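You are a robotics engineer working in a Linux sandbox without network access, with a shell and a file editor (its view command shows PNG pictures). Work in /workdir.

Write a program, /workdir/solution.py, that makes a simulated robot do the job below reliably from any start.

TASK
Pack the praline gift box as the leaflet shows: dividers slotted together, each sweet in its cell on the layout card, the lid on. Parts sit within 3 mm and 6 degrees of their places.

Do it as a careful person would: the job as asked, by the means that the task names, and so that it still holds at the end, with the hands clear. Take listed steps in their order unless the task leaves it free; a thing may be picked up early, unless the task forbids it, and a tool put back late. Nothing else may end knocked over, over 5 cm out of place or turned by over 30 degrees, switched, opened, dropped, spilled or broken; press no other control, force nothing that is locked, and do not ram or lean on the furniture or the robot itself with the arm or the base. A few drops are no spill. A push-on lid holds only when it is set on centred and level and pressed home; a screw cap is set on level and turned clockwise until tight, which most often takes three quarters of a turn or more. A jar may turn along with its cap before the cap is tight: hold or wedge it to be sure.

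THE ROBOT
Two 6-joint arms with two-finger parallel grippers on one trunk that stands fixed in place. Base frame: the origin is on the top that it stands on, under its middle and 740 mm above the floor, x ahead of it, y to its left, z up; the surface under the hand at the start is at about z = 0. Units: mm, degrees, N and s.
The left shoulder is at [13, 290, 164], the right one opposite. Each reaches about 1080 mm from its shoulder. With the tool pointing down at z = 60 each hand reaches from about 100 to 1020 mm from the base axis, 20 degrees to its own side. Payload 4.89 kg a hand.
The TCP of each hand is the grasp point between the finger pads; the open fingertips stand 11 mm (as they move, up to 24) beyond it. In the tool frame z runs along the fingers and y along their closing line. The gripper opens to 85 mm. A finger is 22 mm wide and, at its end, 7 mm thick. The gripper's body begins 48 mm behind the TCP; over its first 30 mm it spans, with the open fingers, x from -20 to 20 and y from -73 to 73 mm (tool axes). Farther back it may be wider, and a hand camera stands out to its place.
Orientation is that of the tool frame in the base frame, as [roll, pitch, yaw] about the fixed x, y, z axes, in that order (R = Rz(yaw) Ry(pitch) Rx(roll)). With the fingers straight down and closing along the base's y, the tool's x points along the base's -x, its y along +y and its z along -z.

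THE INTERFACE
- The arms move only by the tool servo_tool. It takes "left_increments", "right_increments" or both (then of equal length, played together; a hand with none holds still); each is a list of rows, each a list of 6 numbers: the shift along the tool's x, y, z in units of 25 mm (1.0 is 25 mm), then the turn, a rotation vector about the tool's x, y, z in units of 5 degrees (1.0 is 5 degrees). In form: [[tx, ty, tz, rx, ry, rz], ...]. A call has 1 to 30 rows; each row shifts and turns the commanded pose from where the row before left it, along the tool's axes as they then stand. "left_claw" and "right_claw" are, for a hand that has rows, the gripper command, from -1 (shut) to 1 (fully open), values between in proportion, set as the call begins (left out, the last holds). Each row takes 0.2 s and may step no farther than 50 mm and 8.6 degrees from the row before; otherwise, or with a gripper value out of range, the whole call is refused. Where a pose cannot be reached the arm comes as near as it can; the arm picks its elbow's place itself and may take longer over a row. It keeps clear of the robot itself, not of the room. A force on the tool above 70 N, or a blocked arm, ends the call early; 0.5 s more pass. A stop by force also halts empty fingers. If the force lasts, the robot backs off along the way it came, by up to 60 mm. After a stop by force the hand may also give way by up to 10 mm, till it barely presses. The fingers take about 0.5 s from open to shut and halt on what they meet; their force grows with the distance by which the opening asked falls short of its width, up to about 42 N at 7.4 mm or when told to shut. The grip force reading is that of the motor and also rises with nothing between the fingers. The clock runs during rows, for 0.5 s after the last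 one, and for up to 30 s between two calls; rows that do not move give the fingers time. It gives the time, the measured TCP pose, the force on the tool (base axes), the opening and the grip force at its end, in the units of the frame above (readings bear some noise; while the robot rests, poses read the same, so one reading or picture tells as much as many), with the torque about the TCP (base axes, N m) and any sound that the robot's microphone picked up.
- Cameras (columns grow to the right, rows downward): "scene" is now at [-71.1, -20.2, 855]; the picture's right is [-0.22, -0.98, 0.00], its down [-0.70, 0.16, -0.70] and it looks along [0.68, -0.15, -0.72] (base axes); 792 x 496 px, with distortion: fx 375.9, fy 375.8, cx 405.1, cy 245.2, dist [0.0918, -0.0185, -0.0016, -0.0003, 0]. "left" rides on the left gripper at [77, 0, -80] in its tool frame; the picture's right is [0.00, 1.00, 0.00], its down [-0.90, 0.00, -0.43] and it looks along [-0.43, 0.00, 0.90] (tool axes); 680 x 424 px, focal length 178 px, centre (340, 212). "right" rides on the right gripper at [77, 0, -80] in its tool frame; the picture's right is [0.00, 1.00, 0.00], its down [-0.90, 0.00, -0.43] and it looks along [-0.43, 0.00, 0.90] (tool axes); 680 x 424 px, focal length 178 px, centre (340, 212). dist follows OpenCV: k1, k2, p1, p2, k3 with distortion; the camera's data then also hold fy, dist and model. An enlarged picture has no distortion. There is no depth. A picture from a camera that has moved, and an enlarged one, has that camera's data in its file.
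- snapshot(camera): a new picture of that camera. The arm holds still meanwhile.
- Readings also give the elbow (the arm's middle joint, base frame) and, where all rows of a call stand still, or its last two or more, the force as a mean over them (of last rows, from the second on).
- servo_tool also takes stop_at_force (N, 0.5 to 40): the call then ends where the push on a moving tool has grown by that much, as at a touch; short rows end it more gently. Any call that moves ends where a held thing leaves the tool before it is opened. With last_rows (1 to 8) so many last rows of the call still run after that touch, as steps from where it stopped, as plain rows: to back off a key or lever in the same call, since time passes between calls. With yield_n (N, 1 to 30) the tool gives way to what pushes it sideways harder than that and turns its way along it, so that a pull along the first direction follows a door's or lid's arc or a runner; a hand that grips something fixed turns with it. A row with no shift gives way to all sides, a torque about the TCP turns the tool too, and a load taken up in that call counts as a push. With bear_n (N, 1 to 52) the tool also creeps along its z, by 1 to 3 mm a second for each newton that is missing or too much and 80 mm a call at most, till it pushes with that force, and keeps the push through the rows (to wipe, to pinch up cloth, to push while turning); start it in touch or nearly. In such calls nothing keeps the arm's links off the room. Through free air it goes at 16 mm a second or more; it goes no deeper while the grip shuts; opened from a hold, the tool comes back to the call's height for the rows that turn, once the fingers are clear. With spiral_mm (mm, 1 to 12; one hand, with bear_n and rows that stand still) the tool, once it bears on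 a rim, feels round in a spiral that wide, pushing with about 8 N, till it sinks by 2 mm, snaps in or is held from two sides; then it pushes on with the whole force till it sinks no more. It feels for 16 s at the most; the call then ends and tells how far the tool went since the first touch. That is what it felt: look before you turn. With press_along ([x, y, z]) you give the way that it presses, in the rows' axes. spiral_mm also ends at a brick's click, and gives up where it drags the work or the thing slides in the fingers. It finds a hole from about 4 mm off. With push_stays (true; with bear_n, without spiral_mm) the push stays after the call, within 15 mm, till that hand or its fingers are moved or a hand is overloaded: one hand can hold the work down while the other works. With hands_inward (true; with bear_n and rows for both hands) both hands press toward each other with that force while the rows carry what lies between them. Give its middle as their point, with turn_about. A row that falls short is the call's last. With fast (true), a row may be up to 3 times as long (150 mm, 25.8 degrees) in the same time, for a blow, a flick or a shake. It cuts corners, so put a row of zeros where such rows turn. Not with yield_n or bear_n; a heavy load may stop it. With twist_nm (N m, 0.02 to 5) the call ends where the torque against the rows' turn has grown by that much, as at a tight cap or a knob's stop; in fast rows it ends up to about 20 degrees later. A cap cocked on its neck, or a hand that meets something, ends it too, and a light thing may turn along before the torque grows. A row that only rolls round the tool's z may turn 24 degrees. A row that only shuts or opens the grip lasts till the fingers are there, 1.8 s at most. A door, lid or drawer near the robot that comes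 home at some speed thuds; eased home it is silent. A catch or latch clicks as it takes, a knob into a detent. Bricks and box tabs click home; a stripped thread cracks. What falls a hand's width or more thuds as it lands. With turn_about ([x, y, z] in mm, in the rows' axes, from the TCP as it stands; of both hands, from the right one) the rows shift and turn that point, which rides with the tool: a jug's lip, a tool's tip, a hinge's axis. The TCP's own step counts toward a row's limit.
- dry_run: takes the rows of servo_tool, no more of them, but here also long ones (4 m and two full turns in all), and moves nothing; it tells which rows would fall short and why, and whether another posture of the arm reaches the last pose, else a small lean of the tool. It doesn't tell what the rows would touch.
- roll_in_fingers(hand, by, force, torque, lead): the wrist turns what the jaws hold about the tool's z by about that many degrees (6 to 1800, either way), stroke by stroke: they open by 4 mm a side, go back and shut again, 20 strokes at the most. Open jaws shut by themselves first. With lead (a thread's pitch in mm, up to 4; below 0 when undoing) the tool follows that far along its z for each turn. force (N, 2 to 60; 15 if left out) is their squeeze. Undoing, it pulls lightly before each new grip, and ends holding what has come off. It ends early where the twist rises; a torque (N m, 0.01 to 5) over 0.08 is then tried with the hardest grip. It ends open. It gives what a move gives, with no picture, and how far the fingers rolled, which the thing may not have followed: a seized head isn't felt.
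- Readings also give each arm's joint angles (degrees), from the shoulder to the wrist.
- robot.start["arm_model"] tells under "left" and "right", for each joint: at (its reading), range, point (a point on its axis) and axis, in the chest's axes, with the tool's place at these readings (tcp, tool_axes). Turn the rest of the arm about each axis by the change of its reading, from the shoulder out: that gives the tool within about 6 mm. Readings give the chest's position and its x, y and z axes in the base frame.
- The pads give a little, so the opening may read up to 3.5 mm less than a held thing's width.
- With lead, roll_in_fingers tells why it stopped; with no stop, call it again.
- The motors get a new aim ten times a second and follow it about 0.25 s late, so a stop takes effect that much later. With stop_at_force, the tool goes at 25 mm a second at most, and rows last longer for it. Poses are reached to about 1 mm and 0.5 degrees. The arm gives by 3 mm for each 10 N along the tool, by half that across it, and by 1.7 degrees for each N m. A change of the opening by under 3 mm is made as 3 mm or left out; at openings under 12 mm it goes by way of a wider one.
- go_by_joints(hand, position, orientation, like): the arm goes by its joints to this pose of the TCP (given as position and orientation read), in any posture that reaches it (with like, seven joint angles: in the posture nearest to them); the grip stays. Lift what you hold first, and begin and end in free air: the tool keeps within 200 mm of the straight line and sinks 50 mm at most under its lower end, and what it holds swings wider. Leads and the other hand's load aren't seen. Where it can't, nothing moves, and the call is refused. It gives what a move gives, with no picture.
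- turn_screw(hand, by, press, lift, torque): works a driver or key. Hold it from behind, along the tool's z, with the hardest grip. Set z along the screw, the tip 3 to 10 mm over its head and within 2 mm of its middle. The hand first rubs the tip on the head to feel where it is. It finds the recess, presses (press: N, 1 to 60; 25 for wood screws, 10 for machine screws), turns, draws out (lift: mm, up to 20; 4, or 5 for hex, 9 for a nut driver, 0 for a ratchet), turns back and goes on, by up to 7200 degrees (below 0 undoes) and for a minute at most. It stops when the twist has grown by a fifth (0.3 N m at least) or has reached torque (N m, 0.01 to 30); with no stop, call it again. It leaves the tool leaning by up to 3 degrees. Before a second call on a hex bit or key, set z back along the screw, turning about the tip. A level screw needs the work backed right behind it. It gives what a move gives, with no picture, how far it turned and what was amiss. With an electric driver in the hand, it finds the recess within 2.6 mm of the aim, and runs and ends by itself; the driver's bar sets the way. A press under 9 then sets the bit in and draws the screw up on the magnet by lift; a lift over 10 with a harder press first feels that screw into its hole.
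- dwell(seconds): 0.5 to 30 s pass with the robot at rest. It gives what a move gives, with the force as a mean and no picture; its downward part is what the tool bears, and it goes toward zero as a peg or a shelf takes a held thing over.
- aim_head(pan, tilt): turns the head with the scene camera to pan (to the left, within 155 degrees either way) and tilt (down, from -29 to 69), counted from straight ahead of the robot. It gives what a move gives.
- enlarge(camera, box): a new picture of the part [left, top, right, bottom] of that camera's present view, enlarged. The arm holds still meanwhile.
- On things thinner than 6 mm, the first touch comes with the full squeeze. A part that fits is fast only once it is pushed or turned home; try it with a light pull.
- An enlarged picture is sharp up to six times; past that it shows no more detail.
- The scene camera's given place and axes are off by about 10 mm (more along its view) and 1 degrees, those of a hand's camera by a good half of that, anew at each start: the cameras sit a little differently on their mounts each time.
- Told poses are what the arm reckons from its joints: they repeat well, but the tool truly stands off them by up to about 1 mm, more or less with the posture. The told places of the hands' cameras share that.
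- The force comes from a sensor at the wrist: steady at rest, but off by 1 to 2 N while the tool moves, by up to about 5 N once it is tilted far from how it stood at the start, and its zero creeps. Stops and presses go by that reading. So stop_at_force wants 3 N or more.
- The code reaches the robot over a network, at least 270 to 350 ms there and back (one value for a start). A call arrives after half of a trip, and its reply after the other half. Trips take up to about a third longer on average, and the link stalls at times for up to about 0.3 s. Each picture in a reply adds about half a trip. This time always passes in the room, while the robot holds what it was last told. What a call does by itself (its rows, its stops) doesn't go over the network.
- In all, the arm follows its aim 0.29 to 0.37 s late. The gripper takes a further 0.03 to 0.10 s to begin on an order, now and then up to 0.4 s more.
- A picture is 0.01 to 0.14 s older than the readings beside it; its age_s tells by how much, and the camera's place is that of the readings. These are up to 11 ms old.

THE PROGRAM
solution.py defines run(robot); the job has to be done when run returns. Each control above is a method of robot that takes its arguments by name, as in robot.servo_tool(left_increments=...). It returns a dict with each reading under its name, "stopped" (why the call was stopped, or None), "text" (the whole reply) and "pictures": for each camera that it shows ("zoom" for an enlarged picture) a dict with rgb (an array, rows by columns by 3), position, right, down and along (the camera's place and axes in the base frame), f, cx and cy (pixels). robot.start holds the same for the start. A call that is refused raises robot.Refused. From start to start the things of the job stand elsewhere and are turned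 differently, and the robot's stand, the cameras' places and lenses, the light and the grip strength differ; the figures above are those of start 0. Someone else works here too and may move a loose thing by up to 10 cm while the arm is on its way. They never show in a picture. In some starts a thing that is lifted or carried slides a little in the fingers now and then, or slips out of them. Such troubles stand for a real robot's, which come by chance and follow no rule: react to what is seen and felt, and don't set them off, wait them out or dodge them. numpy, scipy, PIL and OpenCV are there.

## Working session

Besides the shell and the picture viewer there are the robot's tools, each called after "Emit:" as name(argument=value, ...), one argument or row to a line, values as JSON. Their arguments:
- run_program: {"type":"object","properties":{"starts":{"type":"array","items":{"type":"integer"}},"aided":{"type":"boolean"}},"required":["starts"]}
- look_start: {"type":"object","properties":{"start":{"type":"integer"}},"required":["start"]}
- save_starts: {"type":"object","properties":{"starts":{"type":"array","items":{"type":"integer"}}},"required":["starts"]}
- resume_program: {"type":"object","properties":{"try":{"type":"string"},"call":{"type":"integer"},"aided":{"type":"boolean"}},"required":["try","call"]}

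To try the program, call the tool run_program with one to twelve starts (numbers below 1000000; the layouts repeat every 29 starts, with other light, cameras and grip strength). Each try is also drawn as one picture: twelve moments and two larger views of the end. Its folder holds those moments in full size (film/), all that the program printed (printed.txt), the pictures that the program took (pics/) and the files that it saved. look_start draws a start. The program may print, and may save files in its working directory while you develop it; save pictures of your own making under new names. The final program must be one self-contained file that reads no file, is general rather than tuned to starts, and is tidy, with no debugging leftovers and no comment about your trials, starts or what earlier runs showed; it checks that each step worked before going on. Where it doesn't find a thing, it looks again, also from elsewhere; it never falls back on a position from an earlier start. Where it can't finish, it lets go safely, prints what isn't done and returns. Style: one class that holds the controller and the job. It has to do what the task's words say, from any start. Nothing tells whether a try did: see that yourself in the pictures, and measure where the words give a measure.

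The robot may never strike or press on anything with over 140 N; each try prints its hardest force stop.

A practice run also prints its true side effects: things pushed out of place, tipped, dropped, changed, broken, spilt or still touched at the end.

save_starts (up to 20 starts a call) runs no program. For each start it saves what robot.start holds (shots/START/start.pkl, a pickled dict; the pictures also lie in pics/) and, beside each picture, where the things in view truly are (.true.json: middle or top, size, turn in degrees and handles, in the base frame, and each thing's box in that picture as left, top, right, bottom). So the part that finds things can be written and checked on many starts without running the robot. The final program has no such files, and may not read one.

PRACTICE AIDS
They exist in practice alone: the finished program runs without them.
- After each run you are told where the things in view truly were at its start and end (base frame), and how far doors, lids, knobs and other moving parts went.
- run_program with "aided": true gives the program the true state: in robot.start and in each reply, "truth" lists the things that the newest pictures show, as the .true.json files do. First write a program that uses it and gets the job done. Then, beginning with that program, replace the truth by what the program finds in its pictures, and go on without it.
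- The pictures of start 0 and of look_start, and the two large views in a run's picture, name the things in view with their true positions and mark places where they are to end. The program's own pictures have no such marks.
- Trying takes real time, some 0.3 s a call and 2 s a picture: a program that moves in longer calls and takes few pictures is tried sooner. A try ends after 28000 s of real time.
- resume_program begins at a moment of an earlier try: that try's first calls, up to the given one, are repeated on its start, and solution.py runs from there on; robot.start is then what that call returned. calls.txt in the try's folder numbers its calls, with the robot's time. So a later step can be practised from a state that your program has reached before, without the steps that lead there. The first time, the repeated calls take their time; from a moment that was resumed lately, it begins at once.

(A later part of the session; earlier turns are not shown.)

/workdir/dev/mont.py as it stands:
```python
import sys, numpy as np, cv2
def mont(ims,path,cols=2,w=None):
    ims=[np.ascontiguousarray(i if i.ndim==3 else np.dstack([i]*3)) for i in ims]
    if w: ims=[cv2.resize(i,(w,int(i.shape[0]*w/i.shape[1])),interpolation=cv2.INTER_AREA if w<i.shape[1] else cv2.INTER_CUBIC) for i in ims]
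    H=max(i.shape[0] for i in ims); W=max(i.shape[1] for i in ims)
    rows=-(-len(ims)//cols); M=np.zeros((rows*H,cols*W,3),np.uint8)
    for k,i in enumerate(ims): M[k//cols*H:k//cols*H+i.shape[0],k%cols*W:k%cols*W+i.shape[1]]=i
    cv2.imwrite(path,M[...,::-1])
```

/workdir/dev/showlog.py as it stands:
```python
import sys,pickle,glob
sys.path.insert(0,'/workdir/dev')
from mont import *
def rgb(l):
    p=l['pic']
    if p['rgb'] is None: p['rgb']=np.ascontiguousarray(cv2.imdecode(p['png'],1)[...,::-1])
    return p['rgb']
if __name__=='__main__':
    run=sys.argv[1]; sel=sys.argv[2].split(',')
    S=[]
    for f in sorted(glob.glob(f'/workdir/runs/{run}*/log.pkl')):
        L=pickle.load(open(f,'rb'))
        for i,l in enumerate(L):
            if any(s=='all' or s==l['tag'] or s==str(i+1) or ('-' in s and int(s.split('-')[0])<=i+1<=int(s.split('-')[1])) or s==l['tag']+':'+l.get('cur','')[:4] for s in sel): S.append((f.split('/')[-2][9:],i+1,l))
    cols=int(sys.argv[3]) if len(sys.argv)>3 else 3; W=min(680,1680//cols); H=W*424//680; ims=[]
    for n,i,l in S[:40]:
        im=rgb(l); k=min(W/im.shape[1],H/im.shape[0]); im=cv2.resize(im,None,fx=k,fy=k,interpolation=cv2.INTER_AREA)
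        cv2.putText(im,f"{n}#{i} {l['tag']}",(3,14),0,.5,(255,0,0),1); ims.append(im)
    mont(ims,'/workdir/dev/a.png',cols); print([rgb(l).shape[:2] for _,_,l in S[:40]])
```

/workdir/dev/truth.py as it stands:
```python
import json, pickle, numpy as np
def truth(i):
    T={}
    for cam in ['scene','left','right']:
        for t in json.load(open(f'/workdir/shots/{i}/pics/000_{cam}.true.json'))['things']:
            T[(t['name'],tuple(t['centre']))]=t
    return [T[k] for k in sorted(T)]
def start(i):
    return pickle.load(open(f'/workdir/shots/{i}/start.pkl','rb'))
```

View /workdir/dev/a.png

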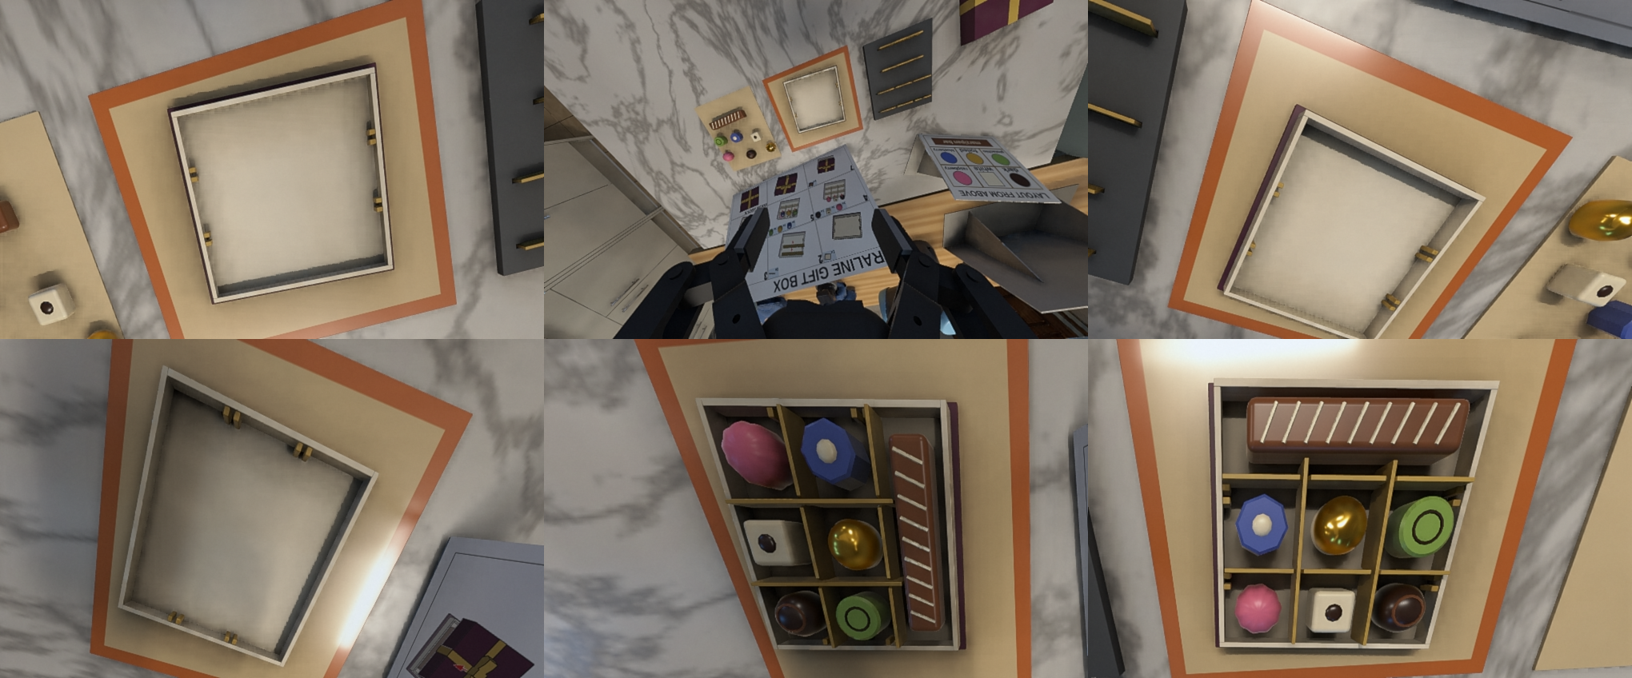

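```bash
cd /workdir; ls; wc -l src/*.py; grep -n "def " src/d_job.py src/b_vision.py src/c_models.py src/a_geom.py | head -200
```

```text
build.sh
dev
fallback_v1.py
fallback_v2_candidate.py
final_v3.py
pics
runs
shots
solution.py
src
src_054
src_069
start0
   201 src/a_geom.py
   133 src/b_fallen.py
   389 src/b_vision.py
   227 src/c_models.py
   954 src/d_job.py
   126 src/z_dev.py
  2030 total
src/d_job.py:26:    def __init__(self, robot):
src/d_job.py:45:    def known(self, *but):
src/d_job.py:49:    def boxed(self, thing):
src/d_job.py:52:    def contents(self, thing):
src/d_job.py:57:    def bodies(self, *but):
src/d_job.py:61:    def points(self, things):
src/d_job.py:64:    def obstacles(self, *but):
src/d_job.py:69:    def everything(self, *but):
src/d_job.py:73:    def relief_without(self, thing, centre, reach):
src/d_job.py:76:    def goal(self, thing):
src/d_job.py:84:    def use(self, hand):
src/d_job.py:88:    def reading(self, name):
src/d_job.py:91:    def pose(self):
src/d_job.py:95:    def follow(self, poses, gap=None, **options):
src/d_job.py:112:    def move(self, poses, **options):
src/d_job.py:117:    def go(self, goal, pace=40, **options):
src/d_job.py:120:    def rise(self, height, pace=20):
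src/d_job.py:123:    def withdraw(self):
src/d_job.py:127:    def lower(self, depth, pace, force=5):
src/d_job.py:133:    def grip(self, gap):
src/d_job.py:136:    def settle(self, goal, tolerance):
src/d_job.py:145:    def underside(self, pose):
src/d_job.py:150:    def headroom(self, poses):
src/d_job.py:159:    def way_to(self, goal):
src/d_job.py:176:    def travel(self, goal, gap=None):
src/d_job.py:184:    def picture(self, points, margin):
src/d_job.py:195:    def look(self, points, margin=10):
src/d_job.py:203:    def stand_over(self, point, distance, yaw=None, tilt=0, gap=None):
src/d_job.py:221:    def candidates(self, view, thing, centre, reach, count):
src/d_job.py:228:    def recognise(self, view, thing, centre):
src/d_job.py:237:    def spot(self, view, thing, centre, reach):
src/d_job.py:242:    def find(self, things, centre, reach, distance):
src/d_job.py:259:    def measure(self, thing, views, reach=12):
src/d_job.py:276:    def shift(self, thing, pose):
src/d_job.py:282:    def inspect(self, thing, spin=0):
src/d_job.py:292:    def tour(self, point, reach):
src/d_job.py:303:    def find_fallen(self, thing):
src/d_job.py:323:    def locate(self, thing):
src/d_job.py:343:    def face(self, thing, views, yaws, spans=None):
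src/d_job.py:354:    def find_mat(self):
src/d_job.py:373:    def choose_hand(self):
src/d_job.py:381:    def calibrate(self):
src/d_job.py:408:    def read_card(self):
src/d_job.py:426:    def measure_surfaces(self):
src/d_job.py:436:    def survey(self):
src/d_job.py:470:    def opening(self, thing):
src/d_job.py:473:    def best_grip(self, thing):
src/d_job.py:486:    def slides(self):
src/d_job.py:491:        def overlap(pose):
src/d_job.py:506:    def plan_slide(self):
src/d_job.py:525:    def draw_in_lid(self):
src/d_job.py:534:    def drag(self, first, last, force):
src/d_job.py:543:    def holding(self, thing):
src/d_job.py:547:    def reach_for(self, thing, grip, opening):
src/d_job.py:559:    def squeeze(self, thing, width):
src/d_job.py:562:    def lift(self, thing, in_hand):
src/d_job.py:568:    def pick(self, thing, views):
src/d_job.py:578:    def measure_held(self, view):
src/d_job.py:588:    def align(self, thing, height):
src/d_job.py:602:    def set_down(self, thing, goal, drop=0):
src/d_job.py:617:    def release(self, gap):
src/d_job.py:622:    def check_box_beside_lid(self, height):
src/d_job.py:629:    def place(self, thing):
src/d_job.py:643:    def in_place(self, thing):
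src/d_job.py:651:    def plan_rescue(self, thing):
src/d_job.py:675:    def best_plan(self, plans, obstacles):
src/d_job.py:686:    def take_by_edges(self, thing):
src/d_job.py:716:    def plan_push(self, thing, height, depth):
src/d_job.py:738:    def push_along(self, thing, height, depth):
src/d_job.py:751:    def topple(self, thing):
src/d_job.py:768:    def take_from_cell(self, thing):
src/d_job.py:795:    def way_out(self, thing, height):
src/d_job.py:810:    def rake(self, thing):
src/d_job.py:831:    def set_up(self, thing):
src/d_job.py:847:    def free_spots(self, thing, standing, margin):
src/d_job.py:857:    def resting_place(self, thing):
src/d_job.py:875:    def let_go(self):
src/d_job.py:892:    def left_to_pack(self):
src/d_job.py:895:    def confirm(self, thing):
src/d_job.py:902:    def ready_for_lid(self):
src/d_job.py:911:    def advance(self, thing):
src/d_job.py:928:    def work_on(self, thing):
src/d_job.py:939:    def run(self):
src/d_job.py:953:def run(robot):
src/b_vision.py:8:def solid(points, colour):
src/b_vision.py:23:def block(xs, ys, zs, colour):
src/b_vision.py:27:def slab(length, width, top, colour, bottom=0):
src/b_vision.py:31:def lathe(profile, colour, sides=24):
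src/b_vision.py:37:def moved(pose, parts):
src/b_vision.py:41:def cast(eye, rays, bodies, ground):
src/b_vision.py:61:def lighting(upwardness):
src/b_vision.py:65:def skin(parts, ground, margin, count=6000):
src/b_vision.py:80:def tones(rgb):
src/b_vision.py:87:def shades(rgb):
src/b_vision.py:93:def view_of(picture, mount=np.eye(4)):
src/b_vision.py:103:def project(view, points, pose=None):
src/b_vision.py:114:def inside(view, pixels):
src/b_vision.py:118:def sample(image, pixels):
src/b_vision.py:125:def marks_of(parts, ground, margin, count=140):
src/b_vision.py:133:def expected_shades(thing, pose, eye, bodies):
src/b_vision.py:140:def blurred_shades(view, thing, point):
src/b_vision.py:145:def scan(view, thing, centre, reach, yaws):
src/b_vision.py:171:def in_sight(view, points, others):
src/b_vision.py:176:def compare(view, thing, pose, others=()):
src/b_vision.py:197:def outline(view, parts, pose, others, ground, spacing=2.):
src/b_vision.py:231:def responses(edges, reach, steps):
src/b_vision.py:242:def match(edges, reach):
src/b_vision.py:257:def misfit(edges, pose, camera=None):
src/b_vision.py:262:def vote(edges, pose, moves, spans, grain=0.8):
src/b_vision.py:278:def solve(residuals, weights, count, scale, rounds=4):
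src/b_vision.py:289:def borne_out(edges, pose):
src/b_vision.py:294:def support_of(edges, pose, moves):
src/b_vision.py:301:def adjust(outlines, pose, moves, scale):
src/b_vision.py:309:def fit(views, parts, pose, moves, spans, others, ground):
src/b_vision.py:324:def triangulate(views, parts, pose, moves, spans, others, ground):
src/b_vision.py:340:def spans_of(thing, reach):
src/b_vision.py:345:def examine(view, thing, pose, others):
src/b_vision.py:356:def search(view, thing, centre, reach, taken=(), others=(), count=8):
src/b_vision.py:372:def search_rim(view, box, centre, reach, others):
src/c_models.py:30:def thing_of(name, parts, ground, period, step, foot=0, margin=6, trim=(), marks=(), sure=0.72, key=None,
src/c_models.py:48:def grips_of(thing):
src/c_models.py:54:def edge_grip(thing, along=0, aside=0, yaw=0):
src/c_models.py:60:def closing_axes(thing):
src/c_models.py:66:def bite(thing, in_hand, margin=0):
src/c_models.py:73:def pinched_width(thing, in_hand, width):
src/c_models.py:79:def stances(thing, in_hand):
src/c_models.py:99:def rounded(length, width, top, radius, colour):
src/c_models.py:107:def bead(colour):
src/c_models.py:111:def ring(radius, top, colour, inner_colour):
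src/c_models.py:116:def the_mat():
src/c_models.py:121:def the_box():
src/c_models.py:133:def the_rack():
src/c_models.py:137:def the_board():
src/c_models.py:141:def divider(long, place):
src/c_models.py:158:def sweet(name, parts, symmetry=None, width=27, grip_yaws=range(0, 360, 30), domed=False):
src/c_models.py:165:def the_pralines():
src/c_models.py:174:def the_bar():
src/c_models.py:180:def the_lid():
src/c_models.py:188:def oblong(left, right, low, high):
src/c_models.py:192:def sheet(name, width, height, title, prints):
src/c_models.py:200:def the_leaflet():
src/c_models.py:214:def the_card():
src/c_models.py:220:def gripper(gap):
src/a_geom.py:23:def turn(vector):
src/a_geom.py:27:def frame(position=(0, 0, 0), rotation=np.eye(3)):
src/a_geom.py:33:def flat(x, y, z, yaw=0):
src/a_geom.py:37:def raised(pose, height):
src/a_geom.py:41:def twist(six):
src/a_geom.py:46:def offset(start, end):
src/a_geom.py:52:def apply(pose, points):
src/a_geom.py:56:def unit(vectors):
src/a_geom.py:60:def dot(a, b):
src/a_geom.py:64:def wrap(angle, period=360):
src/a_geom.py:68:def bearing(vector):
src/a_geom.py:72:def yaw_of(pose):
src/a_geom.py:76:def slant(pose):
src/a_geom.py:80:def level(pose):
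src/a_geom.py:98:def shoulder(hand):
src/a_geom.py:102:def hold(x, y, z, yaw, tilt=0):
src/a_geom.py:108:def press(yaw, tilt):
src/a_geom.py:113:def posture(hand, poses):
src/a_geom.py:140:def limbs(hand, poses):
src/a_geom.py:145:    def tool(x, y, z):
src/a_geom.py:159:def upper_arm(hand, pose):
src/a_geom.py:166:def clearance(hand, poses, obstacles):
src/a_geom.py:175:def fingers(gap, margin=0, width=None):
src/a_geom.py:183:def fingertips(pose):
src/a_geom.py:188:def sweep(hand, start, end, pace):
```

```bash
cd /workdir; cat build.sh; cat dev/core.py; cat dev/ed.py
```

```text
#!/bin/bash
cd /workdir
cat src/a_geom.py src/b_vision.py src/b_fallen.py src/c_models.py src/d_job.py > solution.py
[ "$1" = dev ] && cat src/z_dev.py >> solution.py
[ -n "$2" ] && cat $2 >> solution.py
python3 -c "import ast;ast.parse(open('solution.py').read())" && wc -l solution.py
import sys,glob,pickle
for f in ('a_geom','b_vision','b_fallen','c_models'): exec(open(f'/workdir/src/{f}.py').read())
from mont import *
from truth import *
np.set_printoptions(precision=2,suppress=True,linewidth=200)
def tp(t):
    P=flat(*t['centre'][:2],t['foot_top_z'][0],t['yaw'])
    return P@frame((0,-t['size'][1]/2,0)) if t['name'] in('praline leaflet','layout card') else P
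ALIAS={'box':'gift box','lid':'ribboned lid','leaflet':'praline leaflet','mat':'gift box'}
def err(th,pose,T):
    c=[tp(t) for t in T if t['name']==ALIAS.get(th.name,th.name)]
    if not c: return None
    P=min(c,key=lambda P:norm(P[:2,3]-pose[:2,3])); e=offset(P,pose); e[5]=wrap(e[5],th.period) if th.period>1 else 0; return e
from showlog import rgb
def load(run):
    L=pickle.load(open(glob.glob(f"/workdir/runs/{run}*/log.pkl")[0],"rb"))
    return L
def lv(l):
    rgb(l); v=view_of(l["pic"],l["mount"]); v.fingers=[(gripper(l["gap"]),v.told@inv(CAMERA))] if l["cam"]==l["hand"] else []; v.tool=v.told@inv(CAMERA); v.rgb=l["pic"]["rgb"]; return v
def draw(v,outs=(),pose=None):
    im=v.rgb.copy()
    for e in outs:
        if e.view is not v: continue
        ok=(abs(misfit(e,pose))<.3+.7/e.scale)&(e.weight>.3)
        for p,o in zip(project(v,apply(pose,e.points)),ok): cv2.circle(im,tuple((p*16).round().astype(int)),16,(0,255,0) if o else (255,0,0),-1,cv2.LINE_AA,4)
    return im
F='/workdir/src/b_fallen.py'; V='/workdir/src/b_vision.py'; J='/workdir/src/d_job.py'; D='/workdir/src/z_dev.py'; G='/workdir/src/a_geom.py'; M='/workdir/src/c_models.py'
def sub(f,a,b):
    s=open(f).read(); assert s.count(a)==1,(f,a,s.count(a)); open(f,'w').write(s.replace(a,b))
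def between(f,a,b,new):
    s=open(f).read(); assert s.count(a)==1,(a,s.count(a)); i=s.index(a); j=s.index(b,i+1); open(f,'w').write(s[:i]+new+s[j:])
```

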